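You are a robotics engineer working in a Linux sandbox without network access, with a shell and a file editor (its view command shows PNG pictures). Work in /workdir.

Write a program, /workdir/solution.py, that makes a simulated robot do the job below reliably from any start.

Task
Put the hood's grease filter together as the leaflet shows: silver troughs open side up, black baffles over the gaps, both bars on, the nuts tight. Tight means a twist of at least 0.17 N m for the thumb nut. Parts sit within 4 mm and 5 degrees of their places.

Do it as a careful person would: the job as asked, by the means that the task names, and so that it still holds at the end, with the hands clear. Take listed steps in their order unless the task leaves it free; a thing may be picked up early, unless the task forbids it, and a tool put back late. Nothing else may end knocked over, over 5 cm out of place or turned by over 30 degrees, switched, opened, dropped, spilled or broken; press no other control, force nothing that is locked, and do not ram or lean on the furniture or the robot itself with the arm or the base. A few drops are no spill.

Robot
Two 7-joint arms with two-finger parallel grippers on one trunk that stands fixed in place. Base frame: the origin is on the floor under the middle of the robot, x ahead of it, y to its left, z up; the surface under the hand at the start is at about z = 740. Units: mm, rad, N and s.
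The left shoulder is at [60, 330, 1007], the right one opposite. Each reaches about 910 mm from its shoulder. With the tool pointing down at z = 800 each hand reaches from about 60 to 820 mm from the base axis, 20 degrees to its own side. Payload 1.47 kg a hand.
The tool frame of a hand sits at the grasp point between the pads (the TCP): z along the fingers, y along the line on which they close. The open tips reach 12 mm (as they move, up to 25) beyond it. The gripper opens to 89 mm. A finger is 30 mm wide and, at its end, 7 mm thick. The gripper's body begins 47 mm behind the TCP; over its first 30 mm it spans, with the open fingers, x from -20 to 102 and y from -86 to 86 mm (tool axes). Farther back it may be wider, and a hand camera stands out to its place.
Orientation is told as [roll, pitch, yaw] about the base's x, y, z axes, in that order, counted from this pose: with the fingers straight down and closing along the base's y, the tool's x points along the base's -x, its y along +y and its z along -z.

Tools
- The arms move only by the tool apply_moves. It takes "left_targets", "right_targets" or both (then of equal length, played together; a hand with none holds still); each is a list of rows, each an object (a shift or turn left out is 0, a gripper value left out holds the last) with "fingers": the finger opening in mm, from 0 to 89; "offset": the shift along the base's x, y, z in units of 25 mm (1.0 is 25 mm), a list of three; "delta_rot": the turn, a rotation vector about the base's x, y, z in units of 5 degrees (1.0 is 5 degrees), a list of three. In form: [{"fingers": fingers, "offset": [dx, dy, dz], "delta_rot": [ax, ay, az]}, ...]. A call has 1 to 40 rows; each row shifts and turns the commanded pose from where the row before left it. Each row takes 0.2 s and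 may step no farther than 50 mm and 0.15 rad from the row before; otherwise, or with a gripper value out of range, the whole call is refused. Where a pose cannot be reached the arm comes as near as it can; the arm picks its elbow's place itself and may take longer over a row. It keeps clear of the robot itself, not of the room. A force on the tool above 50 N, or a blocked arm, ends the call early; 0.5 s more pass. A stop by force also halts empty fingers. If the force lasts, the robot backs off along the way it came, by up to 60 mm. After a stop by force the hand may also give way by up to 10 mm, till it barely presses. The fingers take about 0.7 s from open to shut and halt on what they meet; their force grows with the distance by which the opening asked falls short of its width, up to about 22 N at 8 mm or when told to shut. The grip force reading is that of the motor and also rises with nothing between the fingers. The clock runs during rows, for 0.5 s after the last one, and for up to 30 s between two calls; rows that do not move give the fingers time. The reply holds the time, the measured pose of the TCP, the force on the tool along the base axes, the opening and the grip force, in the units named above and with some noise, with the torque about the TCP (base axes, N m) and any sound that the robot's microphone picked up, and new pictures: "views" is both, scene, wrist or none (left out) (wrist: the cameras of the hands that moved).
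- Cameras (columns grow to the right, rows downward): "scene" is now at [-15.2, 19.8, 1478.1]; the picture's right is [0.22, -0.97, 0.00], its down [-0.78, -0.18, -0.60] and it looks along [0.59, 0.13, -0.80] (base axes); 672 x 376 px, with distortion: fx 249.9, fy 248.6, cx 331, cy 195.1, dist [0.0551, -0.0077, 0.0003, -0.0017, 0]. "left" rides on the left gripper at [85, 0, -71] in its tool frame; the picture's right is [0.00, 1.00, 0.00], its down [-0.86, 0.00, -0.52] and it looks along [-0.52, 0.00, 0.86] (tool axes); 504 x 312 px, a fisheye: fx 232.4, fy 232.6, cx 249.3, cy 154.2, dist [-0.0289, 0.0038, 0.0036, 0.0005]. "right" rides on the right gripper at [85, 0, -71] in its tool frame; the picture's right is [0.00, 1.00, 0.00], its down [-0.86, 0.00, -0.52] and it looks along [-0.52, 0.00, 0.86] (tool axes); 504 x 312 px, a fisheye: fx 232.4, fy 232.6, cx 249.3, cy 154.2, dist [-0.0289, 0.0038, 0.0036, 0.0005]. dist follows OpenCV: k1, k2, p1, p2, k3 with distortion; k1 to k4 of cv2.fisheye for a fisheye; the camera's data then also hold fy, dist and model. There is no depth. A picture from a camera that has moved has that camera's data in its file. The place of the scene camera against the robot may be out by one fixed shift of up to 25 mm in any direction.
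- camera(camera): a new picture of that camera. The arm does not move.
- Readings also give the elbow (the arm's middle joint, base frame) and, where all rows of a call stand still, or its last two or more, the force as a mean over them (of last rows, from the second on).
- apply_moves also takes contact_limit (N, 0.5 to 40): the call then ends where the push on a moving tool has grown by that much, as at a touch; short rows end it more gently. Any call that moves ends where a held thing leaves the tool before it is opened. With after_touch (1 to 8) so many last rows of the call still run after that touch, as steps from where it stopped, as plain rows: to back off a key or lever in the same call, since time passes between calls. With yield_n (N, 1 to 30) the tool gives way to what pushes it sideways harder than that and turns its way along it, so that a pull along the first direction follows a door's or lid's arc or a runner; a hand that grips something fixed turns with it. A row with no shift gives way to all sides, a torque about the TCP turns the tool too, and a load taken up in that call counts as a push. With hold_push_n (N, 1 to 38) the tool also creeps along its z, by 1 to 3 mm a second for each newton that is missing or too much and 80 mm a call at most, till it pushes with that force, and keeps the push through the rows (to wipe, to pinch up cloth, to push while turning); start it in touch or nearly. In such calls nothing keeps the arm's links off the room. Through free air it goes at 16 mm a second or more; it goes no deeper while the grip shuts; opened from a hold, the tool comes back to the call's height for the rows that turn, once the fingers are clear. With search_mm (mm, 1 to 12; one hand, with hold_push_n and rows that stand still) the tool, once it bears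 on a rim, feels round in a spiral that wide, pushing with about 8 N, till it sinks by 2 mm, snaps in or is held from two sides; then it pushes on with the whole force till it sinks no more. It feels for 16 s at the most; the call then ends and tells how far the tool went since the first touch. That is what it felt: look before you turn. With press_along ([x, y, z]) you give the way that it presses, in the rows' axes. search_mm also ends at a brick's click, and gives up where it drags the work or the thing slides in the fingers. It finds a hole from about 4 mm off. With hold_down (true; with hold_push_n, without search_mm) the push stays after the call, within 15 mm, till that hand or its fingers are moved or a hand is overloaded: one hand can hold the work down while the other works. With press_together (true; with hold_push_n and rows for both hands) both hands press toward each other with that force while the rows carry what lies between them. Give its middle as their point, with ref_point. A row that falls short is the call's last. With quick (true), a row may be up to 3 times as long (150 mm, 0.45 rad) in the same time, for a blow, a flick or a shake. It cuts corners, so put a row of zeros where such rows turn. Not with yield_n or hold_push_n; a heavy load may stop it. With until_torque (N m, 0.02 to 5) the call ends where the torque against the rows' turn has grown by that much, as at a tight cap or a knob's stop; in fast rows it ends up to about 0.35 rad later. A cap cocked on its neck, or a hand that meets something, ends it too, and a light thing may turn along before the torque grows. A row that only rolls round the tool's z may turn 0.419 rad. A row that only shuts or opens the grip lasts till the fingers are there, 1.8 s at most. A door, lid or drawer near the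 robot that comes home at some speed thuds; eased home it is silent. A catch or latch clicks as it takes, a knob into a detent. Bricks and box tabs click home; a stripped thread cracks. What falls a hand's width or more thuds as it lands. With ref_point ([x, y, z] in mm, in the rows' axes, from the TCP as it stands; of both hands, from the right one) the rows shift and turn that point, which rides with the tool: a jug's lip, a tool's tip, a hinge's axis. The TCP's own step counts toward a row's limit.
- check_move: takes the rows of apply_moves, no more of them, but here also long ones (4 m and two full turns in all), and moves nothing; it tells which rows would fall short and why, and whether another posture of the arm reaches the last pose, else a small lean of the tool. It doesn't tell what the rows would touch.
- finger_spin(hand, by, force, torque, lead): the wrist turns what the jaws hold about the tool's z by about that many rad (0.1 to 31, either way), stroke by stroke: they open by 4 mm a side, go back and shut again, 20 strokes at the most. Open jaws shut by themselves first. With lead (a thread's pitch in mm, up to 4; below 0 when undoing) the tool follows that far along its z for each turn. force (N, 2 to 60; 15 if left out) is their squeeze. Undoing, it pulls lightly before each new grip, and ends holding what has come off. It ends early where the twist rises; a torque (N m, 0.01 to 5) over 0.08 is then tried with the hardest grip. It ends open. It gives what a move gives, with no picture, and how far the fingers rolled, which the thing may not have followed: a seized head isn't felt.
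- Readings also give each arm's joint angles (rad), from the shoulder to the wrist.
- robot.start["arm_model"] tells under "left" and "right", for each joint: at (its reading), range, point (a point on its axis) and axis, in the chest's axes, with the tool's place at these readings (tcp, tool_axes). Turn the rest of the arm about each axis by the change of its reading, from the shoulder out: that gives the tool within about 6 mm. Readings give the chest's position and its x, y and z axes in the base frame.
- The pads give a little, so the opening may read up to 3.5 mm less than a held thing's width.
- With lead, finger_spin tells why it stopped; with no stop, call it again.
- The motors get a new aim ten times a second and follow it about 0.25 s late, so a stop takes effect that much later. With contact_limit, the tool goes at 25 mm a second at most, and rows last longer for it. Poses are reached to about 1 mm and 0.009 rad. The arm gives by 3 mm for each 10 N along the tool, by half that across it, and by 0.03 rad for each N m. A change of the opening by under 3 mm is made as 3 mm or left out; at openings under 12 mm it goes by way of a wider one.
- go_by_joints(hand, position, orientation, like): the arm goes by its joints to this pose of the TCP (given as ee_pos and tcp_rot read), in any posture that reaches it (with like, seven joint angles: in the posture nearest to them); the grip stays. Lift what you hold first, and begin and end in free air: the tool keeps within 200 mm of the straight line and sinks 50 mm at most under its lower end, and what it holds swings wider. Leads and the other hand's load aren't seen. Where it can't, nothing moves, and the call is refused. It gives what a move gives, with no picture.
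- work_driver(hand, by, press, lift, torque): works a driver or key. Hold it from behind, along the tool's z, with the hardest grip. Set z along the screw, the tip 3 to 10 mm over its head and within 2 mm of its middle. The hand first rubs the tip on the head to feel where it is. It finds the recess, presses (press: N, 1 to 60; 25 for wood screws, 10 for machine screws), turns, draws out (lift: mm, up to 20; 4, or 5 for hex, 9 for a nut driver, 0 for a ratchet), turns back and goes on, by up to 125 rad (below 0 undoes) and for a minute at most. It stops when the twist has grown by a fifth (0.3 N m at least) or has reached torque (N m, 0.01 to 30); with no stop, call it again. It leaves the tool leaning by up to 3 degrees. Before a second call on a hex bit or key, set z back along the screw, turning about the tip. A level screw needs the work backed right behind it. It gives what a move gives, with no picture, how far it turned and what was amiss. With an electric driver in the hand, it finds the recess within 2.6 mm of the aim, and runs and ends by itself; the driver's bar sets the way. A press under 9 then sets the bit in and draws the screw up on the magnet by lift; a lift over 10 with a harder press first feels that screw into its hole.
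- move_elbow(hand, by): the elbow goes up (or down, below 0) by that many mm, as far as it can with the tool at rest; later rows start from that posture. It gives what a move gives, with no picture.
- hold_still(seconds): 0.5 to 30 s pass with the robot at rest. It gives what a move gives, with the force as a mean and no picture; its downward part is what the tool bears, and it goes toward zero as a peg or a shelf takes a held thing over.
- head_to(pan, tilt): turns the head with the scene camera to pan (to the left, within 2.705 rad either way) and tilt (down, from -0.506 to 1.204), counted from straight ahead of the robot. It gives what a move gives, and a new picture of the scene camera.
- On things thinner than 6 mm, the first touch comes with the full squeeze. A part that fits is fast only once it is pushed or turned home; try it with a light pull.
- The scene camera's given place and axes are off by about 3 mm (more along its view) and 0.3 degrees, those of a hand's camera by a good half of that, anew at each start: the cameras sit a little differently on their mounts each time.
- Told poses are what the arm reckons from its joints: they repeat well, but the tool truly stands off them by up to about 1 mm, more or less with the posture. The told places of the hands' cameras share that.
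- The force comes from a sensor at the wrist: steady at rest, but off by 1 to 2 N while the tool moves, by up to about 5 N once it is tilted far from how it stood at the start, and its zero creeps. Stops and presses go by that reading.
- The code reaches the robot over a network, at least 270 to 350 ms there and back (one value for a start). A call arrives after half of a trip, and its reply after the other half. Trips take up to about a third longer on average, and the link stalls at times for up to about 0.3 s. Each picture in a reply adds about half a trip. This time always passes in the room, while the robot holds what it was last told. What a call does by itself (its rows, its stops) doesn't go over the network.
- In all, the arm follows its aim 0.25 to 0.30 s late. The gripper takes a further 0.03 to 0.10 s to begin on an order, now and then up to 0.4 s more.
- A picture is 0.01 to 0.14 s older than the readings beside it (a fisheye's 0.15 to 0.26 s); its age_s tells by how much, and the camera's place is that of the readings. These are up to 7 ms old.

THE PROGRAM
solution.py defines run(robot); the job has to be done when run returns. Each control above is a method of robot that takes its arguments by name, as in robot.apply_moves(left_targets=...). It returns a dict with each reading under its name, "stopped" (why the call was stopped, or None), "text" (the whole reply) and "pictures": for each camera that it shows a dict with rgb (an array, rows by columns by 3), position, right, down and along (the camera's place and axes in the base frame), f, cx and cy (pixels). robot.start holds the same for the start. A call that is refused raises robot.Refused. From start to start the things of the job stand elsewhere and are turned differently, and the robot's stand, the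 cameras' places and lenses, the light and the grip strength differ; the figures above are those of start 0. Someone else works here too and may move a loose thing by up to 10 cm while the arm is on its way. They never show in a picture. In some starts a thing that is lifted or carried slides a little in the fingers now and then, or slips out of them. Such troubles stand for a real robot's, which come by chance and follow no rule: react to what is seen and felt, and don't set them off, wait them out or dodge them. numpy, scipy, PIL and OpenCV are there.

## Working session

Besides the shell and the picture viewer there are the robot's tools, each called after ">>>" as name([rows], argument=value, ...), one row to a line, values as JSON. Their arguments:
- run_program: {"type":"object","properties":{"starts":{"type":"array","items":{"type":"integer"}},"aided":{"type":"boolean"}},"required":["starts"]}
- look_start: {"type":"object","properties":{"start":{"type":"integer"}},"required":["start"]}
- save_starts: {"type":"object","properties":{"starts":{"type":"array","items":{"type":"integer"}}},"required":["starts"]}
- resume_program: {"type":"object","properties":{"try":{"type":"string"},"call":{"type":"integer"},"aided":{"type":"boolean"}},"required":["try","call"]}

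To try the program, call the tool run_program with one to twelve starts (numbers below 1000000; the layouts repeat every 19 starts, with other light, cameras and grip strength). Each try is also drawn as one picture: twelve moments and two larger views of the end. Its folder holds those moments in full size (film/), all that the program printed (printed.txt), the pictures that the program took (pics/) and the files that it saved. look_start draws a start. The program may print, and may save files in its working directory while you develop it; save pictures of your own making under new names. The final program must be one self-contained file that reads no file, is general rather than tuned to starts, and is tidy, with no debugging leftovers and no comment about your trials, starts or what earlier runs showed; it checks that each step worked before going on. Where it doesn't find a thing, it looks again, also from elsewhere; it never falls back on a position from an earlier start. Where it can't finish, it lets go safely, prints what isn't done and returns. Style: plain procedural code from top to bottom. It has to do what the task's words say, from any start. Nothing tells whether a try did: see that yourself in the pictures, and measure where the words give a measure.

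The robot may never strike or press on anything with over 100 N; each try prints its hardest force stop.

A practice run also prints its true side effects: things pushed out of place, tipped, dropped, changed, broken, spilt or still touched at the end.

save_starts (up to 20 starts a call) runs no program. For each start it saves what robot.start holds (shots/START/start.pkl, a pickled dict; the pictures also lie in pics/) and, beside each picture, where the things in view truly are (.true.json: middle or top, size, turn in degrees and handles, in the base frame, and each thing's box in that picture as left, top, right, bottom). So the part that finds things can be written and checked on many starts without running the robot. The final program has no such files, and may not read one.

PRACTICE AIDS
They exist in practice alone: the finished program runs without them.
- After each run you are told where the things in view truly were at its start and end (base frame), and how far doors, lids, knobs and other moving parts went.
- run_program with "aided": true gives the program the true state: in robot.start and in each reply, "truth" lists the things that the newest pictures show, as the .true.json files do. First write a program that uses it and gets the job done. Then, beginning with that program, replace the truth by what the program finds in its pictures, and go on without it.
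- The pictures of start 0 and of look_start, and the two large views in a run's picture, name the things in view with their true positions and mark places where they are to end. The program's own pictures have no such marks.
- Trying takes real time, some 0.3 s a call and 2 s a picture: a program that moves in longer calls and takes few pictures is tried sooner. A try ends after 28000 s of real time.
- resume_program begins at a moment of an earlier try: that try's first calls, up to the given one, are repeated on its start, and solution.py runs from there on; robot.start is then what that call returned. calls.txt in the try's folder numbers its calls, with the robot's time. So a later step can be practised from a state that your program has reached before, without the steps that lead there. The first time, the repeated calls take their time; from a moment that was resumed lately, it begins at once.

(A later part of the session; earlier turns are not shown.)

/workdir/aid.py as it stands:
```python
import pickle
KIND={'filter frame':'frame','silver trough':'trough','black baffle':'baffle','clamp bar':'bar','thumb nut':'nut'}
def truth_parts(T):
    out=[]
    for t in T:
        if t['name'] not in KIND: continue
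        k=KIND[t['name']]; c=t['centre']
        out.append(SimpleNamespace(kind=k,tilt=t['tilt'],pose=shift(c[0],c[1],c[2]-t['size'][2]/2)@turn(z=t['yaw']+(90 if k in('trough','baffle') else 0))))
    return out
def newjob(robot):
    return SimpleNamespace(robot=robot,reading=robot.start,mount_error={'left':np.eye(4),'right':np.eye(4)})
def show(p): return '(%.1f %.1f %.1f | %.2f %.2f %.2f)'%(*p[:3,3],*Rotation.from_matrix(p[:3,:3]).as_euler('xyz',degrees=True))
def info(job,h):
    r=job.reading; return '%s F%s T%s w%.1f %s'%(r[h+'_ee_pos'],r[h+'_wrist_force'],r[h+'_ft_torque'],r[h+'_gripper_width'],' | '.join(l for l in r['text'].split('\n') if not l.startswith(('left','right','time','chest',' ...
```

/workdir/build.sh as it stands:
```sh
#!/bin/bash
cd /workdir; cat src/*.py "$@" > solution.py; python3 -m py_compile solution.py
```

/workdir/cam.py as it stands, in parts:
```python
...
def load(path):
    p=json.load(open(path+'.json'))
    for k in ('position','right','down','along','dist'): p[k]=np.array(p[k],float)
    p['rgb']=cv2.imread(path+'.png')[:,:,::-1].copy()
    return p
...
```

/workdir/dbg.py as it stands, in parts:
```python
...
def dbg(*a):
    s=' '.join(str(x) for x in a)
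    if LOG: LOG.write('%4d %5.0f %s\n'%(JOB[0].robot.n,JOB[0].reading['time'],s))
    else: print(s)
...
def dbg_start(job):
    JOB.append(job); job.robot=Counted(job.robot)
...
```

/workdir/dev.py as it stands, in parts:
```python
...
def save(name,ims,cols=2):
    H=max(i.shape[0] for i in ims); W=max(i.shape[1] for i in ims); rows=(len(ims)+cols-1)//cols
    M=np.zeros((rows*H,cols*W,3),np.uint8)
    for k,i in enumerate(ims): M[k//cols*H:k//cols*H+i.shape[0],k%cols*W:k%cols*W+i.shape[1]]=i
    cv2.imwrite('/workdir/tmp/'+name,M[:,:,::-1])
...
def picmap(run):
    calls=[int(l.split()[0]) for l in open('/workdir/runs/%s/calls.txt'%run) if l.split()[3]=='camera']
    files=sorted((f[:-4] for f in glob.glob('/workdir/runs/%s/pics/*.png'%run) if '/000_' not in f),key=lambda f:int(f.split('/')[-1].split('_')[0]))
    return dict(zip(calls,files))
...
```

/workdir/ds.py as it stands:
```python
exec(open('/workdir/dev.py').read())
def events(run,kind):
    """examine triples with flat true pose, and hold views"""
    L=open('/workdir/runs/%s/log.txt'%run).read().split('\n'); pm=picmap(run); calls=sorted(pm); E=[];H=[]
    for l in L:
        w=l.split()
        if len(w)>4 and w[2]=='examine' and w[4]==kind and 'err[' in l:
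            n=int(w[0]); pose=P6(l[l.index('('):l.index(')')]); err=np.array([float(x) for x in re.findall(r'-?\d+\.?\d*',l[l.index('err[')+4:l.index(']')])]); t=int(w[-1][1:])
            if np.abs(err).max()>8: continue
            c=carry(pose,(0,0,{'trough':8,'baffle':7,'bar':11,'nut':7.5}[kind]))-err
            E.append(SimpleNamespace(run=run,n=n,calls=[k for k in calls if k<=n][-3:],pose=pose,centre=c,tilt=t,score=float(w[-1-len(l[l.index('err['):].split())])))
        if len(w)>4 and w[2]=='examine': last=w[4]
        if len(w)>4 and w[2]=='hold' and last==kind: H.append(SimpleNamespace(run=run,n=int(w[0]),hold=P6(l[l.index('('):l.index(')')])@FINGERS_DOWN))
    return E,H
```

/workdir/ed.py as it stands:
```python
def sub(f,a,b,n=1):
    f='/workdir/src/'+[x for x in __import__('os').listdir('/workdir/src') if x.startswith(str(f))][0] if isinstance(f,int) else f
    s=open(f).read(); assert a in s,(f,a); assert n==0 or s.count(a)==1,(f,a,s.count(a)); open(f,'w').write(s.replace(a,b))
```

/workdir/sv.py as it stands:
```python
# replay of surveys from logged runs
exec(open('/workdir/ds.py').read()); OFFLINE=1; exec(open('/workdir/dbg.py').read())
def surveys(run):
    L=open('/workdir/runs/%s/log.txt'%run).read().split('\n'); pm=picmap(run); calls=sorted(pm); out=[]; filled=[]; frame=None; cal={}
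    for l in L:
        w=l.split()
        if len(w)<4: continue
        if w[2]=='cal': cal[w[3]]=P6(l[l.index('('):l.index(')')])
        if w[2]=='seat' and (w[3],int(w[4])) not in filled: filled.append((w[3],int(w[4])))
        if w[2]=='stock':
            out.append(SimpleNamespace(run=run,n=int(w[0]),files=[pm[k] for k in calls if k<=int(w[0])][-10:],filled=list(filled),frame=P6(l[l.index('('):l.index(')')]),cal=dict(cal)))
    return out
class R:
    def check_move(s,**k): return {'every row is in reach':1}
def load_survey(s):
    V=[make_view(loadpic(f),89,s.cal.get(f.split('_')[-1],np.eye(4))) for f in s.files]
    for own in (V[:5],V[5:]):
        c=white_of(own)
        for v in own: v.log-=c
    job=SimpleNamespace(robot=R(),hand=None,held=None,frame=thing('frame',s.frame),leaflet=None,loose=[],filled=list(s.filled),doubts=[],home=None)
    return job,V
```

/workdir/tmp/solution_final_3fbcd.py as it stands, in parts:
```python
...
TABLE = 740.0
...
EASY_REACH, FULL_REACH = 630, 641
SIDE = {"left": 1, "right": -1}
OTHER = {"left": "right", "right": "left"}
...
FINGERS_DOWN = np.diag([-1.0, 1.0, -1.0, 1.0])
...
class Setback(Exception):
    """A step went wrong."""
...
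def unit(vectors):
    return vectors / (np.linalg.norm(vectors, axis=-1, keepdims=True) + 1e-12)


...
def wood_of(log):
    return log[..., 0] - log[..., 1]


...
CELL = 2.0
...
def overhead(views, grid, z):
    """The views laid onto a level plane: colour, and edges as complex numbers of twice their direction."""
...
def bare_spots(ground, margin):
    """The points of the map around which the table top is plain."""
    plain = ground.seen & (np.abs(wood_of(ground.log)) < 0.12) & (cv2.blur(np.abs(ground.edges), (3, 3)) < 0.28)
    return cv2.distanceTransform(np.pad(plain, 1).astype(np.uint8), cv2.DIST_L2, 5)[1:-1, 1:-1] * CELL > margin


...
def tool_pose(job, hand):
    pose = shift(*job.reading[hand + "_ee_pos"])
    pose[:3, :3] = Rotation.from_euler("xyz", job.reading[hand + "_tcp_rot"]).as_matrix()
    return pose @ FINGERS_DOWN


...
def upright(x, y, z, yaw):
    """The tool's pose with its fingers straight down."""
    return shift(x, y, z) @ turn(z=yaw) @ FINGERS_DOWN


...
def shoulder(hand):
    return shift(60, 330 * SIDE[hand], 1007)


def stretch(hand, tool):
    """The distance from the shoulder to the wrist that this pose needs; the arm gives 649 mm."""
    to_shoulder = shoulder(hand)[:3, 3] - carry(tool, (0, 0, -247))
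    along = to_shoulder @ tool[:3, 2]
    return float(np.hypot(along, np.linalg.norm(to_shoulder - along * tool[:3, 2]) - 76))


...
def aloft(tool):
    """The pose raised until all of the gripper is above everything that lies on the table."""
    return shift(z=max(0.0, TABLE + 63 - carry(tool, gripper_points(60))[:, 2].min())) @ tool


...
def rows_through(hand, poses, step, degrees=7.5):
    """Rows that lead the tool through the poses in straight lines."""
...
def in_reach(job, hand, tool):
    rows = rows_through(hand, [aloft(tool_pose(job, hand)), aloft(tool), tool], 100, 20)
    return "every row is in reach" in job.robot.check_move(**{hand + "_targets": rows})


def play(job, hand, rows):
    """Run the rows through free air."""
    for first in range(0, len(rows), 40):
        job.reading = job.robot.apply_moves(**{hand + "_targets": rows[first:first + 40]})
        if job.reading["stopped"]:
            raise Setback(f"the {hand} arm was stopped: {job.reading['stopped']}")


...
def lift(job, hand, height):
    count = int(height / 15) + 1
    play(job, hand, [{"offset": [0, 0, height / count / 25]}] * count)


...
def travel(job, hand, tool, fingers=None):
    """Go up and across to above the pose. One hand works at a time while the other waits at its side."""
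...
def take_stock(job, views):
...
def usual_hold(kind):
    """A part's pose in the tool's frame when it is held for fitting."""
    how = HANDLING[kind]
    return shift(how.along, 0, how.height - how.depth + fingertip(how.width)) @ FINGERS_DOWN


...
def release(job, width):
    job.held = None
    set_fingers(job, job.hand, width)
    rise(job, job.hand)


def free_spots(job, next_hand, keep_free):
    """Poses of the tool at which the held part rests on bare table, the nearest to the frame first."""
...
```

View /workdir/tmp/stuck114.png

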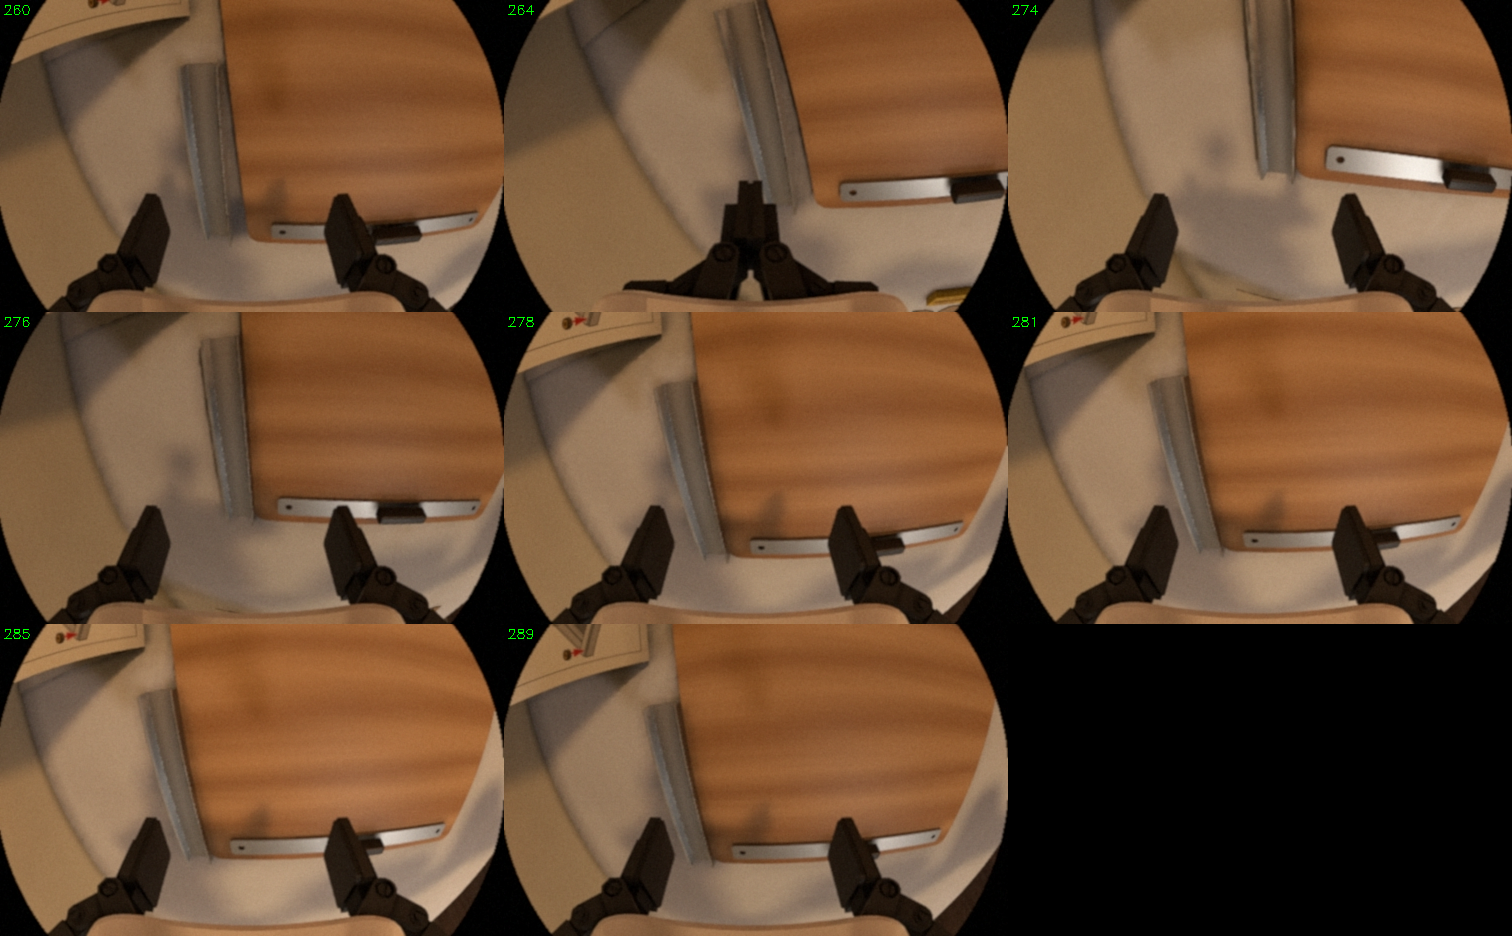

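```bash
cd /workdir && cat > exp13.py <<'E'


def run(robot):
    job = SimpleNamespace(robot=robot, reading=robot.start, hand='left', held=None, frame=None, home=None, leaflet=None,
                          boards=[], bare=None, loose=[], filled=[], doubts=[], calibrated=set(), checked=set(),
                          mount_error={hand: np.eye(4) for hand in SIDE}, white={hand: 0.0 for hand in SIDE})
    dbg_start(job)
    print(robot.start['left_joint angles'], robot.start['left_elbow'], show(tool_pose(job,'left')@FINGERS_DOWN))
    print([j['range'] for j in robot.start['arm_model']['left']['joints']] if 'arm_model' in robot.start and 'joints' in robot.start['arm_model']['left'] else '')
    goal=upright(520,480,950,90)
    rows=rows_through('left',[tool_pose(job,'left'),goal],30)
    print(robot.check_move(left_targets=rows)['text'][:900])
    for k in range(2):
        rows=rows_through('left',[tool_pose(job,'left'),goal],30)
        job.reading=robot.apply_moves(left_targets=rows)
        print(job.reading['stopped'], job.reading['left_joint angles'], job.reading['left_elbow'], info(job,'left'))
E
./build.sh aid.py dbg.py exp13.py
```

```text
(no output)
```

>>> resume_program(try="030_start114", call=279, aided=false)

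```text
start 114: the program ran to its end; ended at 472 s after 3 calls; force stops 0; side effects: none; picture: runs/031_start114/film.png
truly, at the start (base frame, mm): filter frame middle [611.0, 87.0, 759.0], turned 93.0 degrees; silver trough middle [544.0, 354.0, 756.0], turned 1.0 degrees; silver trough middle [854.0, 432.0, 748.0], turned 177.0 degrees; silver trough middle [664.0, 357.0, 756.0], turned 1.0 degrees; silver trough middle [724.0, 358.0, 756.0], turned 1.0 degrees; silver trough middle [784.0, 359.0, 756.0], turned 1.0 degrees; black baffle middle [608.0, -185.0, 755.0], turned 2.0 degrees; black baffle middle [668.0, -183.0, 755.0], turned 2.0 degrees; black baffle middle [728.0, -181.0, 755.0], turned 2.0 degrees; black baffle middle [788.0, -180.0, 755.0], turned 2.0 degrees; clamp bar middle [666.0, 495.0, 759.0], turned 1.0 degrees; clamp bar middle [678.0, -321.0, 759.0], turned 2.0 degrees; thumb nut middle [559.0, -99.0, 755.0], turned 116.0 degrees; thumb nut middle [505.0, -157.0, 751.0], turned 136.0 degrees; thumb nut middle [543.0, -236.0, 755.0], turned 80.0 degrees; thumb nut middle [509.0, -322.0, 749.0], turned 71.0 degrees
truly, at the end (base frame, mm): filter frame middle [596.0, 88.0, 759.0], turned 93.0 degrees; silver trough middle [591.0, 184.0, 752.0], turned 93.0 degrees; silver trough middle [843.0, 433.0, 748.0], turned -178.0 degrees; silver trough middle [594.0, 136.0, 752.0], turned 93.0 degrees; silver trough middle [596.0, 88.0, 752.0], turned 93.0 degrees; silver trough middle [598.0, 40.0, 752.0], turned 93.0 degrees; black baffle middle [608.0, -185.0, 755.0], turned 2.0 degrees; black baffle middle [668.0, -183.0, 755.0], turned 2.0 degrees; black baffle middle [728.0, -181.0, 755.0], turned 2.0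 degrees; black baffle middle [788.0, -180.0, 755.0], turned 2.0 degrees; clamp bar middle [666.0, 495.0, 759.0], turned 1.0 degrees; clamp bar middle [678.0, -321.0, 759.0], turned 2.0 degrees; thumb nut middle [559.0, -99.0, 755.0], turned 116.0 degrees; thumb nut middle [505.0, -157.0, 751.0], turned 136.0 degrees; thumb nut middle [543.0, -236.0, 755.0], turned 80.0 degrees; thumb nut middle [509.0, -322.0, 749.0], turned 71.0 degrees
[-0.099, 1.485, 0.175, 0.056, -0.173, 1.52, -1.696] [355.8, 350.1, 981.1] (788.6 402.5 827.4 | -4.64 -0.46 88.01)

left hand would fall short: row 1, 2, 3, 4, 5, 6, 7, 8, 9, 10, 11 (row 1: joint 4 at its end (1 is at the shoulder); short by 15.0 mm and 0.0 rad; another posture of the arm reaches the last pose)
None [-0.094, 1.539, 0.175, -0.065, -0.173, 1.592, -1.712] [354.0, 347.9, 963.8] [777.7, 406.1, 832.2] F[-0.6, 0.5, 0.2] T[-0.06, -0.09, 0.0] w88.8 
None [-0.094, 1.543, 0.175, -0.073, -0.173, 1.599, -1.714] [353.9, 349.0, 964.0] [776.8, 407.4, 833.5] F[-0.4, -0.1, 0.5] T[0.0, -0.05, 0.01] w88.8
```

```bash
cd /workdir && cp -r src tmp/src_030 && python3 - <<'E'
import pickle,glob,re,numpy as np
s=pickle.load(open(glob.glob('shots/*/start.pkl')[0],'rb'))
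m=s['arm_model']['left']
print(type(m), m.keys() if isinstance(m,dict) else '')
print(m)
e=[]
for f in glob.glob('runs/02[345]_*/log.txt'):
    for l in open(f):
        w=l.split()
        if len(w)>3 and w[2]=='aim':
            v=[float(x) for x in re.findall(r'-?\d+\.?\d*',l[l.index('('):])]
            e.append((np.linalg.norm(v[:3]),np.linalg.norm(v[3:]),f,w[0]))
e.sort(reverse=True); print(len(e)); print(e[:12]); print(sorted(e,key=lambda x:-x[1])[:5])
E
```

```text
<class 'dict'> dict_keys(['at', 'range', 'point', 'axis', 'slides', 'tcp', 'tool_axes'])
{'at': [2.19336, -0.77353, -1.63363, 1.65702, -0.77685, 1.46433, -2.50245], 'range': [[-3.05433, 3.05433], [-2.02458, 2.05949], [-3.05433, 3.05433], [-0.05236, 3.15905], [-3.05433, 3.05433], [-1.65806, 3.10669], [-3.05433, 3.05433]], 'point': [[60.0, 330.0, 0.0], [60.0, 330.0, 0.0], [179.4, 496.3, 209.6], [223.3, 467.7, 207.3], [533.9, 305.0, 226.2], [533.9, 305.0, 226.2], [595.0, 259.7, 129.2]], 'axis': [[0.0, 0.0, -1.0], [0.8124, -0.5831, 0.0], [-0.4074, -0.5676, -0.7155], [0.3653, 0.6168, -0.6972], [-0.7988, 0.5923, 0.1054], [0.5956, 0.8033, -0.0001], [-0.0007, 0.0006, 1.0]], 'slides': [False, False, False, False, False, False, False], 'tcp': [595.1, 259.6, -20.6], 'tool_axes': [[-1.0, -0.0012, -0.0006], [-0.0012, 1.0, -0.0006], [0.0007, -0.0006, -1.0]]}
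1583
[(np.float64(1.6401219466856727), np.float64(0.12884098726725127), 'runs/024_start7/log.txt', '306'), (np.float64(1.5652475842498528), np.float64(0.32619012860600183), 'runs/024_start9/log.txt', '539'), (np.float64(1.5620499351813308), np.float64(0.23430749027719963), 'runs/024_start6/log.txt', '421'), (np.float64(1.5297058540778354), np.float64(0.21563858652847828), 'runs/025_start42/log.txt', '466'), (np.float64(1.5033296378372907), np.float64(0.2578759391645526), 'runs/024_start14/log.txt', '420'), (np.float64(1.47648230602334), np.float64(0.11747340124470732), 'runs/023_start13/log.txt', '101'), (np.float64(1.4730919862656235), np.float64(0.27730849247724093), 'runs/024_start15/log.txt', '250'), (np.float64(1.4247806848775009), np.float64(0.19672315572906005), 'runs/023_start14/log.txt', '309'), (np.float64(1.4), np.float64(0.36851051545376556), 'runs/024_start6/log.txt', '101'), (np.float64(1.3964240043768943), np.float64(0.24454038521274965), 'runs/025_start46/log.txt', '508'), (np.float64(1.374772708486752), np.float64(0.30166206257996714), 'runs/025_start39/log.txt', '624'), (np.float64(1.3379088160259651), np.float64(0.3760319135392633), 'runs/025_start41/log.txt', '304')]
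[(np.float64(0.8306623862918074), np.float64(0.6827151675479314), 'runs/023_start17/log.txt', '669'), (np.float64(0.5196152422706632), np.float64(0.6810286337592568), 'runs/024_start15/log.txt', '354'), (np.float64(0.30000000000000004), np.float64(0.6673080248281149), 'runs/025_start52/log.txt', '412'), (np.float64(0.447213595499958), np.float64(0.647765389628066), 'runs/023_start14/log.txt', '215'), (np.float64(0.37416573867739417), np.float64(0.6413267497929585), 'runs/024_start6/log.txt', '245')]
```

```bash
cd /workdir && python3 - <<'E'
import pickle,glob,numpy as np
from scipy.spatial.transform import Rotation as R
s=pickle.load(open(glob.glob('shots/*/start.pkl')[0],'rb'))
m=s['arm_model']['left']
P=np.array(m['point']);A=np.array(m['axis'])
for j4 in np.arange(-0.1,1.2,0.1):
    w=R.from_rotvec(A[3]*(j4-m['at'][3])).apply(P[4]-P[3])+P[3]
    print(round(j4,2),round(np.linalg.norm(w-P[0]),1),end=' | ')
E
```

```text
-0.1 628.8 | 0.0 636.0 | 0.1 641.6 | 0.2 645.6 | 0.3 648.0 | 0.4 648.8 | 0.5 648.0 | 0.6 645.6 | 0.7 641.6 | 0.8 635.9 | 0.9 628.8 | 1.0 620.0 | 1.1 609.7 | 
```

```bash
cd /workdir && python3 - <<'E'
from ed import sub
sub(60,'''def rise(job, hand):
    height = (aloft(tool_pose(job, hand)) - tool_pose(job, hand))[2, 3]
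    if height > 2:
        lift(job, hand, height)
''','''def bend_elbow(job, hand):
    """An elbow that has gone past straight cannot draw the hand back; tell whether it had to be bent again."""
    joints = list(job.reading[hand + "_joint angles"])
    if joints[3] > STRAIGHT_ELBOW:
        return False
    tool = tool_pose(job, hand)
    position = tool[:3, 3] + 20 * unit((shoulder(hand) - tool)[:3, 3])
    job.reading = job.robot.go_by_joints(hand=hand, position=position.tolist(), like=joints[:3] + [1.0] + joints[4:],
                                         orientation=list(job.reading[hand + "_tcp_rot"]))
    dbg('   BENT', joints, job.reading[hand + "_joint angles"], info(job, hand))  #DBG
    return True


def rise(job, hand):
    height = (aloft(tool_pose(job, hand)) - tool_pose(job, hand))[2, 3]
    if height > 2:
        lift(job, hand, height)
    bend_elbow(job, hand)
''')
sub(60,'''    rows = rows_through(hand, [tool_pose(job, hand), aloft(tool)], 30)
    if fingers is not None:
        rows[0]["fingers"] = float(fingers)
        rows += [{}] * (3 - len(rows))
    play(job, hand, rows)
''','''    for _ in range(2):
        rows = rows_through(hand, [tool_pose(job, hand), aloft(tool)], 30)
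        if fingers is not None:
            rows[0]["fingers"] = float(fingers)
            rows += [{}] * (3 - len(rows))
        play(job, hand, rows)
        if not bend_elbow(job, hand):
            break
    if np.linalg.norm((tool_pose(job, hand) - aloft(tool))[:3, 3]) > 4: dbg('   SHORT', show(aloft(tool) @ FINGERS_DOWN), info(job, hand))  #DBG
''')
sub(60,'''            break
    dbg('   aim', share, show(error))  #DBG
''','''            break
    dbg('   aim', share, show(error))  #DBG
    if np.linalg.norm(error[:3, 3]) > 5:
        raise Setback(f"the {hand} arm falls short of its aim")
''')
sub(10,"EASY_REACH, FULL_REACH = 630, 641\n","EASY_REACH, FULL_REACH = 630, 641\nSTRAIGHT_ELBOW = 0.45\n")
sub(80,'''    tool = next((tool for tool in spots if in_reach(job, hand, tool)), held.grip.tool)
''','''    tool = next((tool for tool in spots if in_reach(job, hand, tool)), held.grip.tool)
''')
sub(80,'''    release(job, held.grip.width + (24 if held.kind == "nut" else 13))
''','''    release(job, held.grip.width + (24 if held.kind == "nut" else 13))
    if tool is held.grip.tool:
        raise Setback(f"no room is known to set the {held.kind} down")
''')
E
cat > t22.py <<'E'
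exec(open('/workdir/sv.py').read())
import multiprocessing as mp
def one(run):
    pm=picmap(run); calls=sorted(pm)[:10]
    s=SimpleNamespace(files=[pm[k] for k in calls],cal={},filled=[],frame=np.eye(4))
    job,V=load_survey(s); job.frame=None
    globals()['dbg_stock']=lambda *a:None
    take_stock(job,V); g=overhead(V,job.bare.grid,TABLE)
    return run,job,g
if __name__=='__main__':
    runs=[r.split('/')[-1] for r in sorted(glob.glob('runs/029_*')+glob.glob('runs/030_*'))]
    out=[one(r) for r in runs]
    pickle.dump([(r,{k:v for k,v in vars(j).items() if k!='robot'},g) for r,j,g in out],open('tmp/grounds.pkl','wb'))
E
nproc; time python3 t22.py
```

```text
2
real	4m7.134s
user	5m15.439s
sys	0m3.052s
```

```bash
cd /workdir && cat > t23.py <<'E'
exec(open('/workdir/sv.py').read())
G=pickle.load(open('tmp/grounds.pkl','rb'))
def bare2(ground,margin,size,thr):
    e=np.hypot(cv2.blur(ground.edges.real,(size,size)),cv2.blur(ground.edges.imag,(size,size)))
    plain = ground.seen & (np.abs(cv2.blur(wood_of(ground.log),(3,3))) < 0.12) & (e < thr)
    return cv2.distanceTransform(np.pad(plain, 1).astype(np.uint8), cv2.DIST_L2, 5)[1:-1, 1:-1] * CELL > margin
V={'old':lambda g:bare_spots(g,28),'c3 .28':lambda g:bare2(g,28,3,.28),'c5 .2':lambda g:bare2(g,28,5,.2),'c5 .16':lambda g:bare2(g,28,5,.16)}
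ims=[]
for run,j,g in G:
    job=SimpleNamespace(**j); res=[]
    for name,f in V.items():
        job.bare=SimpleNamespace(grid=g.grid,mask=f(g)); n=[]
        for hand in SIDE:
            job.hand=hand; job.held=SimpleNamespace(kind='baffle',hold=usual_hold('baffle'))
            n.append(len(list(islice(free_spots(job,OTHER[hand],()),40))))
        res.append((name,n))
    print(run,res)
    im=np.clip(np.exp(g.log)-20,0,255).astype(np.uint8); m=im.copy(); m[V['old'](g),1]=255; m[V['c5 .2'](g),0]=255
    ims.append(put(cv2.resize(m[::-1,::-1],None,fx=.55,fy=.55,interpolation=cv2.INTER_AREA),run))
save('bare.png',ims,4)
E
python3 t23.py
```

```text
029_start100 [('old', [40, 40]), ('c3 .28', [40, 40]), ('c5 .2', [40, 40]), ('c5 .16', [34, 40])]
029_start101 [('old', [40, 40]), ('c3 .28', [40, 40]), ('c5 .2', [40, 40]), ('c5 .16', [40, 40])]
029_start102 [('old', [40, 40]), ('c3 .28', [40, 40]), ('c5 .2', [40, 40]), ('c5 .16', [18, 40])]
029_start103 [('old', [40, 40]), ('c3 .28', [40, 40]), ('c5 .2', [40, 40]), ('c5 .16', [40, 40])]
029_start104 [('old', [40, 40]), ('c3 .28', [40, 40]), ('c5 .2', [40, 40]), ('c5 .16', [37, 40])]
029_start105 [('old', [40, 40]), ('c3 .28', [40, 40]), ('c5 .2', [40, 40]), ('c5 .16', [40, 40])]
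029_start106 [('old', [40, 40]), ('c3 .28', [40, 40]), ('c5 .2', [40, 40]), ('c5 .16', [40, 40])]
029_start107 [('old', [40, 40]), ('c3 .28', [40, 40]), ('c5 .2', [40, 40]), ('c5 .16', [40, 40])]
029_start110 [('old', [40, 40]), ('c3 .28', [40, 40]), ('c5 .2', [33, 40]), ('c5 .16', [14, 40])]
029_start111 [('old', [40, 40]), ('c3 .28', [40, 40]), ('c5 .2', [40, 40]), ('c5 .16', [40, 40])]
029_start112 [('old', [40, 40]), ('c3 .28', [40, 40]), ('c5 .2', [40, 40]), ('c5 .16', [38, 40])]
029_start113 [('old', [40, 40]), ('c3 .28', [40, 40]), ('c5 .2', [40, 40]), ('c5 .16', [31, 40])]
030_start1003 [('old', [40, 40]), ('c3 .28', [40, 40]), ('c5 .2', [40, 40]), ('c5 .16', [40, 40])]
030_start108 [('old', [40, 40]), ('c3 .28', [40, 40]), ('c5 .2', [40, 40]), ('c5 .16', [40, 40])]
030_start109 [('old', [40, 40]), ('c3 .28', [40, 40]), ('c5 .2', [40, 40]), ('c5 .16', [27, 40])]
030_start114 [('old', [40, 40]), ('c3 .28', [40, 40]), ('c5 .2', [40, 40]), ('c5 .16', [40, 40])]
030_start115 [('old', [40, 40]), ('c3 .28', [40, 40]), ('c5 .2', [40, 40]), ('c5 .16', [36, 40])]
030_start116 [('old', [40, 40]), ('c3 .28', [40, 40]), ('c5 .2', [40, 40]), ('c5 .16', [40, 40])]
030_start117 [('old', [40, 40]), ('c3 .28', [40, 40]), ('c5 .2', [40, 40]), ('c5 .16', [40, 40])]
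030_start118 [('old', [40, 40]), ('c3 .28', [40, 40]), ('c5 .2', [40, 40]), ('c5 .16', [40, 40])]
030_start2011 [('old', [40, 40]), ('c3 .28', [40, 40]), ('c5 .2', [38, 40]), ('c5 .16', [20, 40])]
030_start3023 [('old', [40, 40]), ('c3 .28', [40, 40]), ('c5 .2', [40, 40]), ('c5 .16', [40, 40])]
030_start4049 [('old', [40, 40]), ('c3 .28', [40, 40]), ('c5 .2', [39, 40]), ('c5 .16', [26, 40])]
030_start5077 [('old', [40, 40]), ('c3 .28', [40, 40]), ('c5 .2', [40, 40]), ('c5 .16', [40, 40])]
```

View /workdir/tmp/bare.png

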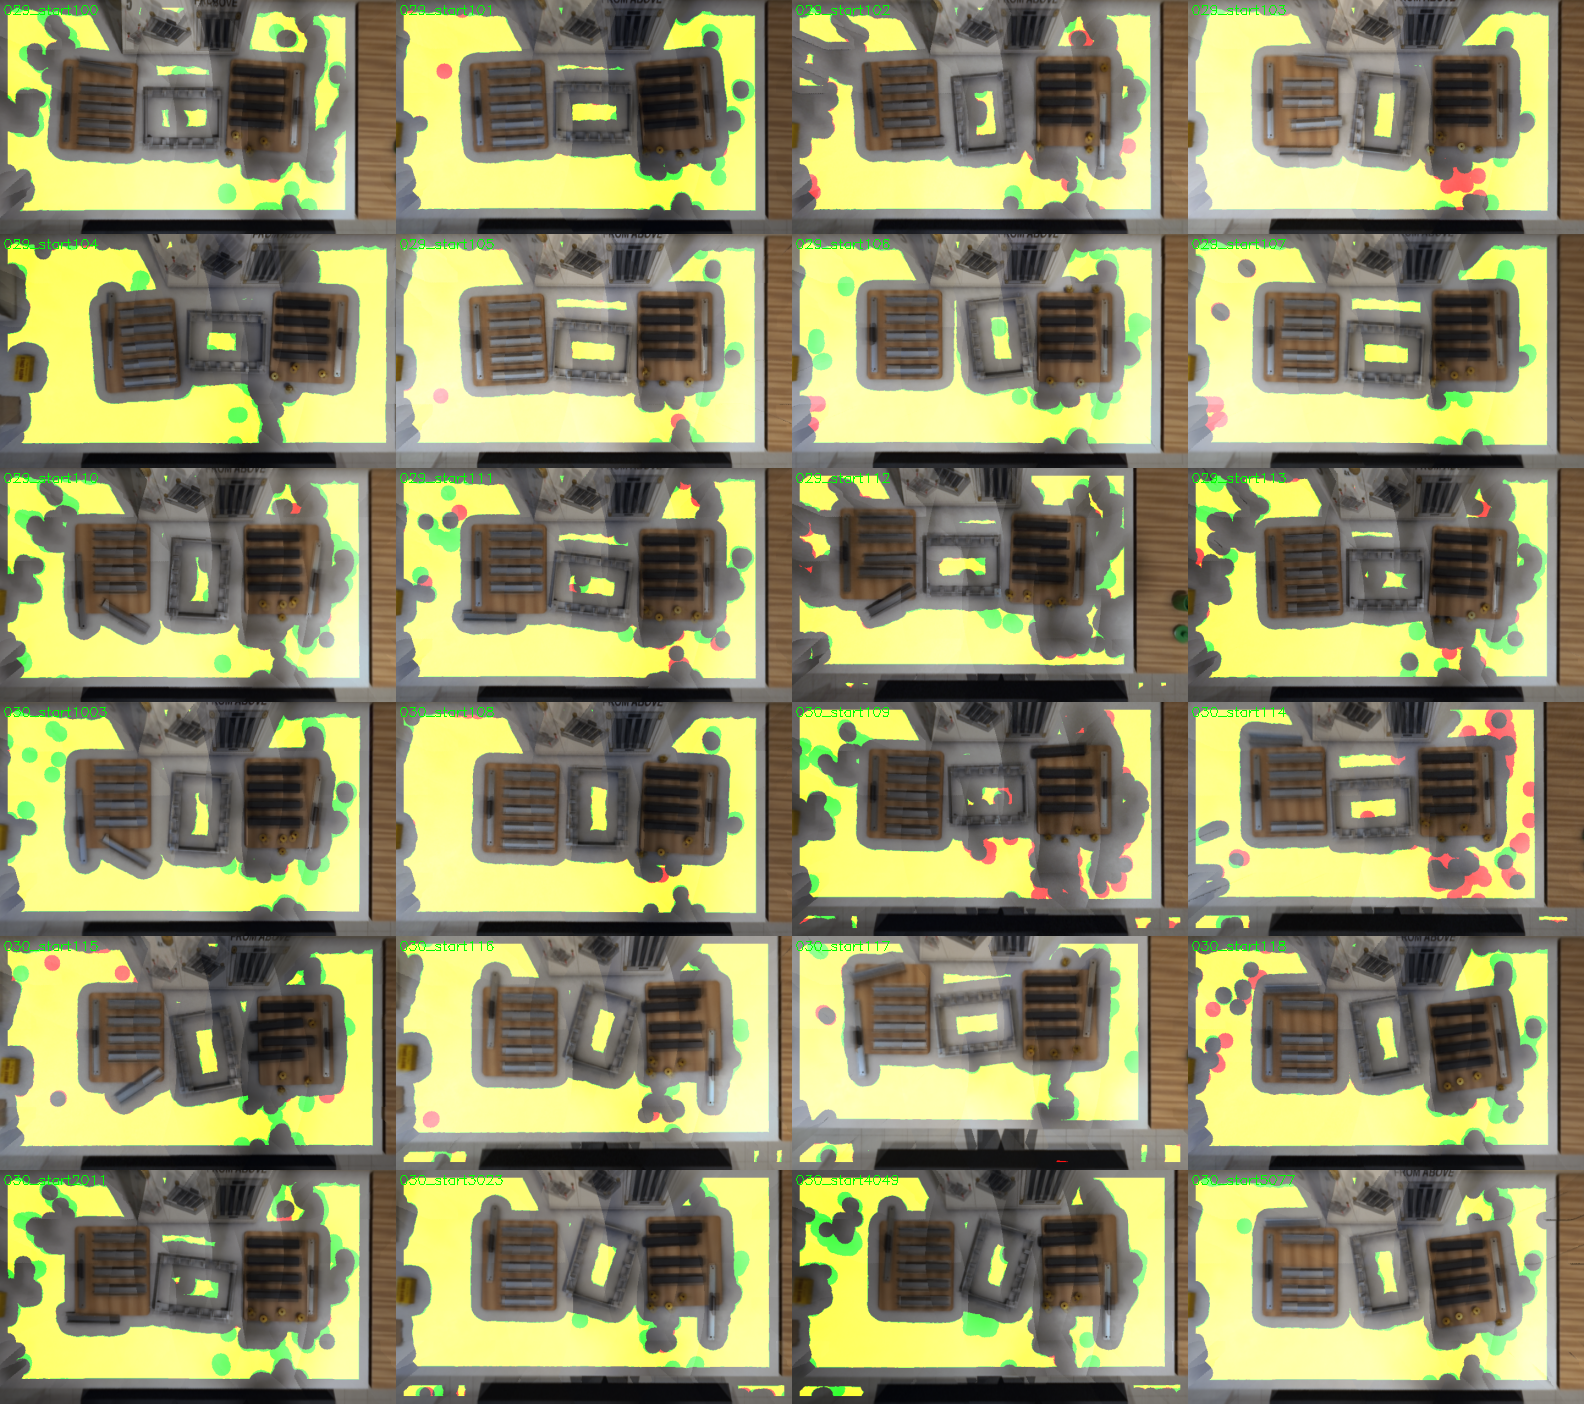

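```bash
cd /workdir && cat > exp13.py <<'E'


def run(robot):
    job = SimpleNamespace(robot=robot, reading=robot.start, hand='left', held=None, frame=None, home=None, leaflet=None,
                          boards=[], bare=None, loose=[], filled=[], doubts=[], calibrated=set(), checked=set(),
                          mount_error={hand: np.eye(4) for hand in SIDE}, white={hand: 0.0 for hand in SIDE})
    dbg_start(job)
    travel(job,'left',upright(520,480,950,90),89)
    print(job.reading['left_joint angles'], info(job,'left'))
    for k,far in enumerate((upright(800,330,860,90),upright(790,450,860,90),upright(800,250,900,90),upright(770,330,900,130),upright(810,330,880,200))):
        travel(job,'left',far)
        print(k,'%.0f'%stretch('left',far),job.reading['left_joint angles'][3], info(job,'left')[:24],end=' -> ')
        travel(job,'left',upright(600,330,900,90))
        print(job.reading['left_joint angles'][3], info(job,'left')[:24])
E
./build.sh aid.py dbg.py exp13.py
```

```text
(no output)
```

>>> resume_program(try="030_start114", call=279, aided=false)

```text
start 114: the program ran to its end; ended at 529 s after 27 calls; force stops 0; side effects: none; picture: runs/032_start114/film.png
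truly, at the start (base frame, mm): filter frame middle [611.0, 87.0, 759.0], turned 93.0 degrees; silver trough middle [544.0, 354.0, 756.0], turned 1.0 degrees; silver trough middle [854.0, 432.0, 748.0], turned 177.0 degrees; silver trough middle [664.0, 357.0, 756.0], turned 1.0 degrees; silver trough middle [724.0, 358.0, 756.0], turned 1.0 degrees; silver trough middle [784.0, 359.0, 756.0], turned 1.0 degrees; black baffle middle [608.0, -185.0, 755.0], turned 2.0 degrees; black baffle middle [668.0, -183.0, 755.0], turned 2.0 degrees; black baffle middle [728.0, -181.0, 755.0], turned 2.0 degrees; black baffle middle [788.0, -180.0, 755.0], turned 2.0 degrees; clamp bar middle [666.0, 495.0, 759.0], turned 1.0 degrees; clamp bar middle [678.0, -321.0, 759.0], turned 2.0 degrees; thumb nut middle [559.0, -99.0, 755.0], turned 116.0 degrees; thumb nut middle [505.0, -157.0, 751.0], turned 136.0 degrees; thumb nut middle [543.0, -236.0, 755.0], turned 80.0 degrees; thumb nut middle [509.0, -322.0, 749.0], turned 71.0 degrees
truly, at the end (base frame, mm): filter frame middle [596.0, 88.0, 759.0], turned 93.0 degrees; silver trough middle [591.0, 184.0, 752.0], turned 93.0 degrees; silver trough middle [843.0, 433.0, 748.0], turned -178.0 degrees; silver trough middle [594.0, 136.0, 752.0], turned 93.0 degrees; silver trough middle [596.0, 88.0, 752.0], turned 93.0 degrees; silver trough middle [598.0, 40.0, 752.0], turned 93.0 degrees; black baffle middle [608.0, -185.0, 755.0], turned 2.0 degrees; black baffle middle [668.0, -183.0, 755.0], turned 2.0 degrees; black baffle middle [728.0, -181.0, 755.0], turned 2.0 degrees; black baffle middle [788.0, -180.0, 755.0], turned 2.0 degrees; clamp bar middle [666.0, 495.0, 759.0], turned 1.0 degrees; clamp bar middle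 [678.0, -321.0, 759.0], turned 2.0 degrees; thumb nut middle [559.0, -99.0, 755.0], turned 116.0 degrees; thumb nut middle [505.0, -157.0, 751.0], turned 136.0 degrees; thumb nut middle [543.0, -236.0, 755.0], turned 80.0 degrees; thumb nut middle [509.0, -322.0, 749.0], turned 71.0 degrees
[-0.888, 0.077, 0.585, 2.014, -0.042, 1.065, -1.857] [520.0, 480.0, 950.3] F[-0.3, 0.2, 0.4] T[-0.04, -0.04, 0.01] w88.8 
0 671 0.866 [757.7, 334.7, 870.5] F[ -> 1.864 [599.2, 331.4, 899.7] F[
1 671 0.874 [748.9, 437.7, 867.8] F[ -> 1.861 [600.1, 329.7, 899.6] F[
2 683 0.869 [745.2, 259.9, 903.4] F[ -> 1.859 [599.5, 330.8, 899.8] F[
3 649 0.871 [749.0, 330.0, 901.8] F[ -> 1.852 [599.5, 330.4, 899.0] F[
4 685 0.892 [754.2, 331.3, 887.6] F[ -> 1.845 [599.6, 329.6, 900.2] F[
```

```bash
cd /workdir && cat runs/032_start114/log.txt | cut -c1-330; tail -n 30 runs/032_start114/calls.txt | tr '\n' ';'
```

```text
   1   471    BENT [-0.099, 1.485, 0.175, 0.056, -0.173, 1.52, -1.696] [-0.342, 1.014, 0.473, 0.99, -0.438, 1.141, -1.525] [768.5, 401.1, 831.9] F[-0.5, 0.3, 0.3] T[-0.04, -0.07, 0.0] w88.8 
   4   479    BENT [-0.089, 1.257, 0.415, 0.368, -0.398, 1.546, -1.506] [-0.26, 1.012, 0.548, 0.869, -0.475, 1.358, -1.403] [755.8, 341.4, 872.5] F[-0.7, -0.1, 0.8] T[-0.02, -0.09, 0.0] w88.8 
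   6   482    BENT [-0.073, 1.22, 0.302, 0.433, -0.286, 1.503, -1.513] [-0.204, 1.0, 0.442, 0.866, -0.38, 1.337, -1.426] [757.7, 334.7, 870.5] F[-0.5, 0.0, 0.6] T[-0.01, -0.07, 0.01] w88.8 
   6   482    SHORT (800.0 330.0 860.0 | 0.00 0.00 90.00) [757.7, 334.7, 870.5] F[-0.5, 0.0, 0.6] T[-0.01, -0.07, 0.01] w88.8 
   9   489    BENT [-0.229, 1.234, 0.384, 0.421, -0.361, 1.513, -1.651] [-0.396, 1.028, 0.562, 0.86, -0.485, 1.36, -1.545] [748.9, 432.3, 867.7] F[-0.3, 0.3, 0.5] T[-0.05, -0.03, 0.0] w88.8 
  11   492    BENT [-0.246, 1.258, 0.49, 0.391, -0.468, 1.532, -1.641] [-0.38, 1.009, 0.499, 0.874, -0.433, 1.337, -1.566] [748.9, 437.7, 867.8] F[-0.5, 0.5, 0.9] T[-0.08, -0.06, -0.01] w88.8 
  11   492    SHORT (790.0 450.0 860.0 | 0.00 0.00 90.00) [748.9, 437.7, 867.8] F[-0.5, 0.5, 0.9] T[-0.08, -0.06, -0.01] w88.8 
  14   500    BENT [0.0, 1.18, 0.44, 0.422, -0.398, 1.576, -1.391] [-0.157, 0.969, 0.564, 0.859, -0.459, 1.417, -1.302] [745.7, 265.5, 903.4] F[-0.6, 0.4, 0.6] T[-0.08, -0.08, 0.01] w88.8 
  16   503    BENT [0.014, 1.216, 0.496, 0.356, -0.456, 1.609, -1.388] [-0.147, 0.962, 0.548, 0.869, -0.443, 1.407, -1.299] [745.2, 259.9, 903.4] F[-0.5, 0.5, 0.5] T[-0.09, -0.06, 0.01] w88.8 
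  16   503    SHORT (800.0 250.0 900.0 | 0.00 0.00 90.00) [745.2, 259.9, 903.4] F[-0.5, 0.5, 0.5] T[-0.09, -0.06, 0.01] w88.8 
  19   510    BENT [-0.058, 1.227, 0.368, 0.33, -0.346, 1.607, -0.813] [-0.271, 0.969, 0.599, 0.881, -0.49, 1.403, -0.686] [749.2, 329.4, 901.8] F[-0.6, 0.0, 1.2] T[-0.03, -0.07, 0.01] w88.8 
  21   513    BENT [-0.07, 1.182, 0.335, 0.41, -0.305, 1.573, -0.81] [-0.244, 0.962, 0.541, 0.871, -0.44, 1.403, -0.703] [749.0, 330.0, 901.8] F[-0.5, 0.5, 0.5] T[-0.08, -0.07, 0.0] w88.8 
  21   513    SHORT (770.0 330.0 900.0 | 0.00 0.00 130.00) [749.0, 330.0, 901.8] F[-0.5, 0.5, 0.5] T[-0.08, -0.07, 0.0] w88.8 
  24   521    BENT [-0.04, 1.272, 0.311, 0.279, -0.298, 1.593, 0.07] [-0.215, 0.972, 0.469, 0.874, -0.391, 1.361, 0.173] [754.1, 330.5, 887.6] F[-0.6, 0.3, 0.8] T[-0.06, -0.09, 0.01] w88.8 
  26   525    BENT [-0.07, 1.237, 0.398, 0.356, -0.374, 1.567, 0.215] [-0.222, 0.963, 0.471, 0.892, -0.391, 1.349, 0.297] [754.2, 331.3, 887.6] F[-0.4, 0.5, 0.6] T[-0.08, -0.05, 0.01] w88.8 
  26   525    SHORT (810.0 330.0 880.0 | 0.00 0.00 -160.00) [754.2, 331.3, 887.6] F[-0.4, 0.5, 0.6] T[-0.08, -0.05, 0.01] w88.8 
277 466.5 s apply_moves;278 466.9 s camera;279 468.9 s apply_moves;280 471.0 s go_by_joints;281 474.0 s apply_moves;282 477.7 s apply_moves;283 479.4 s go_by_joints;284 480.9 s apply_moves;285 482.5 s go_by_joints;286 484.7 s apply_moves;287 487.4 s apply_moves;288 489.2 s go_by_joints;289 490.7 s apply_moves;290 492.3 s go_by_joints;291 494.7 s apply_moves;292 497.9 s apply_moves;293 500.4 s go_by_joints;294 501.8 s apply_moves;295 503.4 s go_by_joints;296 505.5 s apply_moves;297 508.0 s apply_moves;298 509.7 s go_by_joints;299 511.5 s apply_moves;300 513.1 s go_by_joints;301 515.2 s apply_moves;302 519.6 s apply_moves;303 521.3 s go_by_joints;304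 522.9 s apply_moves;305 524.7 s go_by_joints;306 528.6 s apply_moves;
```

```bash
cd /workdir && grep -n finger_spin runs/030_start116/calls.txt runs/029_start105/calls.txt runs/030_start118/calls.txt | awk -F'[: ]' '{print $1,$3,$4}' | sed 's/runs.//;s/.calls.txt//' | tr '\n' ';'; grep -h "spin" runs/025_*/log.txt | sed 's/.*w[0-9.]* //' | sed 's/[0-9.]\+/#/g' | sort | uniq -c | cut -c1-330; cat > exp14.py <<'E'


def run(robot):
    job = SimpleNamespace(robot=robot, reading=robot.start, hand='left')
    dbg_start(job)
    print(info(job,'left'))
    for torque in (0.23,0.21):
        job.reading = robot.finger_spin(hand='left', by=31, force=15, torque=torque, lead=1.0)
        print(job.reading['stopped'],'##',info(job,'left'))
E
./build.sh aid.py dbg.py exp14.py
```

```text
030_start116 525 984.1;030_start116 526 1045.0;030_start116 527 1108.4;030_start116 559 1237.3;030_start116 560 1297.3;030_start116 561 1330.3;030_start116 594 1458.2;030_start116 595 1518.8;030_start116 596 1565.5;030_start116 636 1680.7;030_start116 707 1875.0;030_start116 708 1935.7;030_start116 709 2007.2;029_start105 346 637.4;029_start105 347 697.9;029_start105 348 746.4;029_start105 426 966.1;029_start105 427 1026.3;029_start105 428 1100.3;029_start105 429 1167.0;029_start105 430 1202.7;029_start105 470 1339.4;029_start105 471 1399.3;029_start105 472 1426.3;029_start105 526 1582.6;029_start105 527 1642.5;029_start105 528 1721.4;029_start105 529 1788.7;029_start105 530 1843.2;030_start118 446 847.7;030_start118 447 907.2;030_start118 448 941.4;030_start118 490 1081.1;030_start118 491 1140.2;030_start118 492 1201.4;030_start118 493 1261.9;030_start118 494 1292.7;030_start118 529 1421.0;030_start118 530 1480.3;030_start118 531 1557.0;030_start118 563 1683.5;030_start118 564 1743.2;030_start118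 565 1821.0;030_start118 566 1878.1;     99 fingers rolled: # | strokes: #
     48 fingers rolled: # | strokes: # | stopped: the twist at the wrist rose to the torque asked for
```

>>> resume_program(try="029_start103", call=532, aided=false)

```text
start 103: the program ran to its end; ended at 1147 s after 2 calls; force stops 0; side effects: filter nut2 is still touched; picture: runs/033_start103/film.png
truly, at the start (base frame, mm): filter frame middle [582.0, 44.0, 759.0], turned -7.0 degrees; silver trough middle [454.0, 329.0, 752.0], turned 0.0 degrees; silver trough middle [550.0, 286.0, 756.0], turned 3.0 degrees; silver trough middle [625.0, 315.0, 756.0], turned 0.0 degrees; silver trough middle [685.0, 315.0, 756.0], turned 0.0 degrees; silver trough middle [765.0, 265.0, 756.0], turned 176.0 degrees; black baffle middle [565.0, -235.0, 755.0], turned 0.0 degrees; black baffle middle [625.0, -235.0, 755.0], turned 0.0 degrees; black baffle middle [685.0, -235.0, 755.0], turned 0.0 degrees; black baffle middle [745.0, -235.0, 755.0], turned 0.0 degrees; clamp bar middle [630.0, 453.0, 759.0], turned 0.0 degrees; clamp bar middle [630.0, -373.0, 759.0], turned 0.0 degrees; thumb nut middle [459.0, -120.0, 747.0], turned -118.0 degrees; thumb nut middle [473.0, -230.0, 755.0], turned -126.0 degrees; thumb nut middle [463.0, -293.0, 751.0], turned 168.0 degrees; thumb nut middle [509.0, -156.0, 755.0], turned 57.0 degrees
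truly, at the end (base frame, mm): filter frame middle [583.0, 49.0, 759.0], turned -6.0 degrees; silver trough middle [678.0, 38.0, 752.0], turned -6.0 degrees; silver trough middle [631.0, 43.0, 752.0], turned -6.0 degrees; silver trough middle [583.0, 48.0, 752.0], turned -6.0 degrees; silver trough middle [535.0, 54.0, 752.0], turned -6.0 degrees; silver trough middle [488.0, 58.0, 752.0], turned -6.0 degrees; black baffle middle [512.0, 56.0, 757.0], turned -6.0 degrees; black baffle middle [655.0, 41.0, 757.0], turned -6.0 degrees; black baffle middle [606.0, 47.0, 757.0], turned -6.0 degrees; black baffle middle [560.0, 52.0, 757.0], turned 174.0 degrees; clamp bar middle [592.0, 134.0, 775.0], turned -6.0 degrees; clamp bar middle [574.0, -36.0, 775.0], turned -6.0 degrees; thumb nut middle [459.0, -120.0, 747.0], turned -118.0 degrees; thumb nut middle [473.0, -230.0, 755.0], turned -126.0 degrees; thumb nut middle [714.0, 120.0, 777.0], turned -120.0 degrees; thumb nut middle [509.0, -156.0, 755.0], turned 57.0 degrees
[714.4, 120.3, 801.3] F[0.1, -0.1, 0.5] T[0.02, 0.0, -0.01] w36.8 fingers rolled: 9.442 | strokes: 7
the arm has no room for the strokes ## [714.3, 120.3, 801.4] F[0.4, -0.1, 0.6] T[0.0, 0.06, 0.0] w24.8 fingers rolled: 0.035 | strokes: 5 | stopped: the arm has no room for the strokes
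the arm has no room for the strokes ## [714.2, 120.4, 801.5] F[-0.3, 0.1, 0.7] T[0.04, -0.02, -0.06] w24.8 fingers rolled: 0.035 | strokes: 5 | stopped: the arm has no room for the strokes
```

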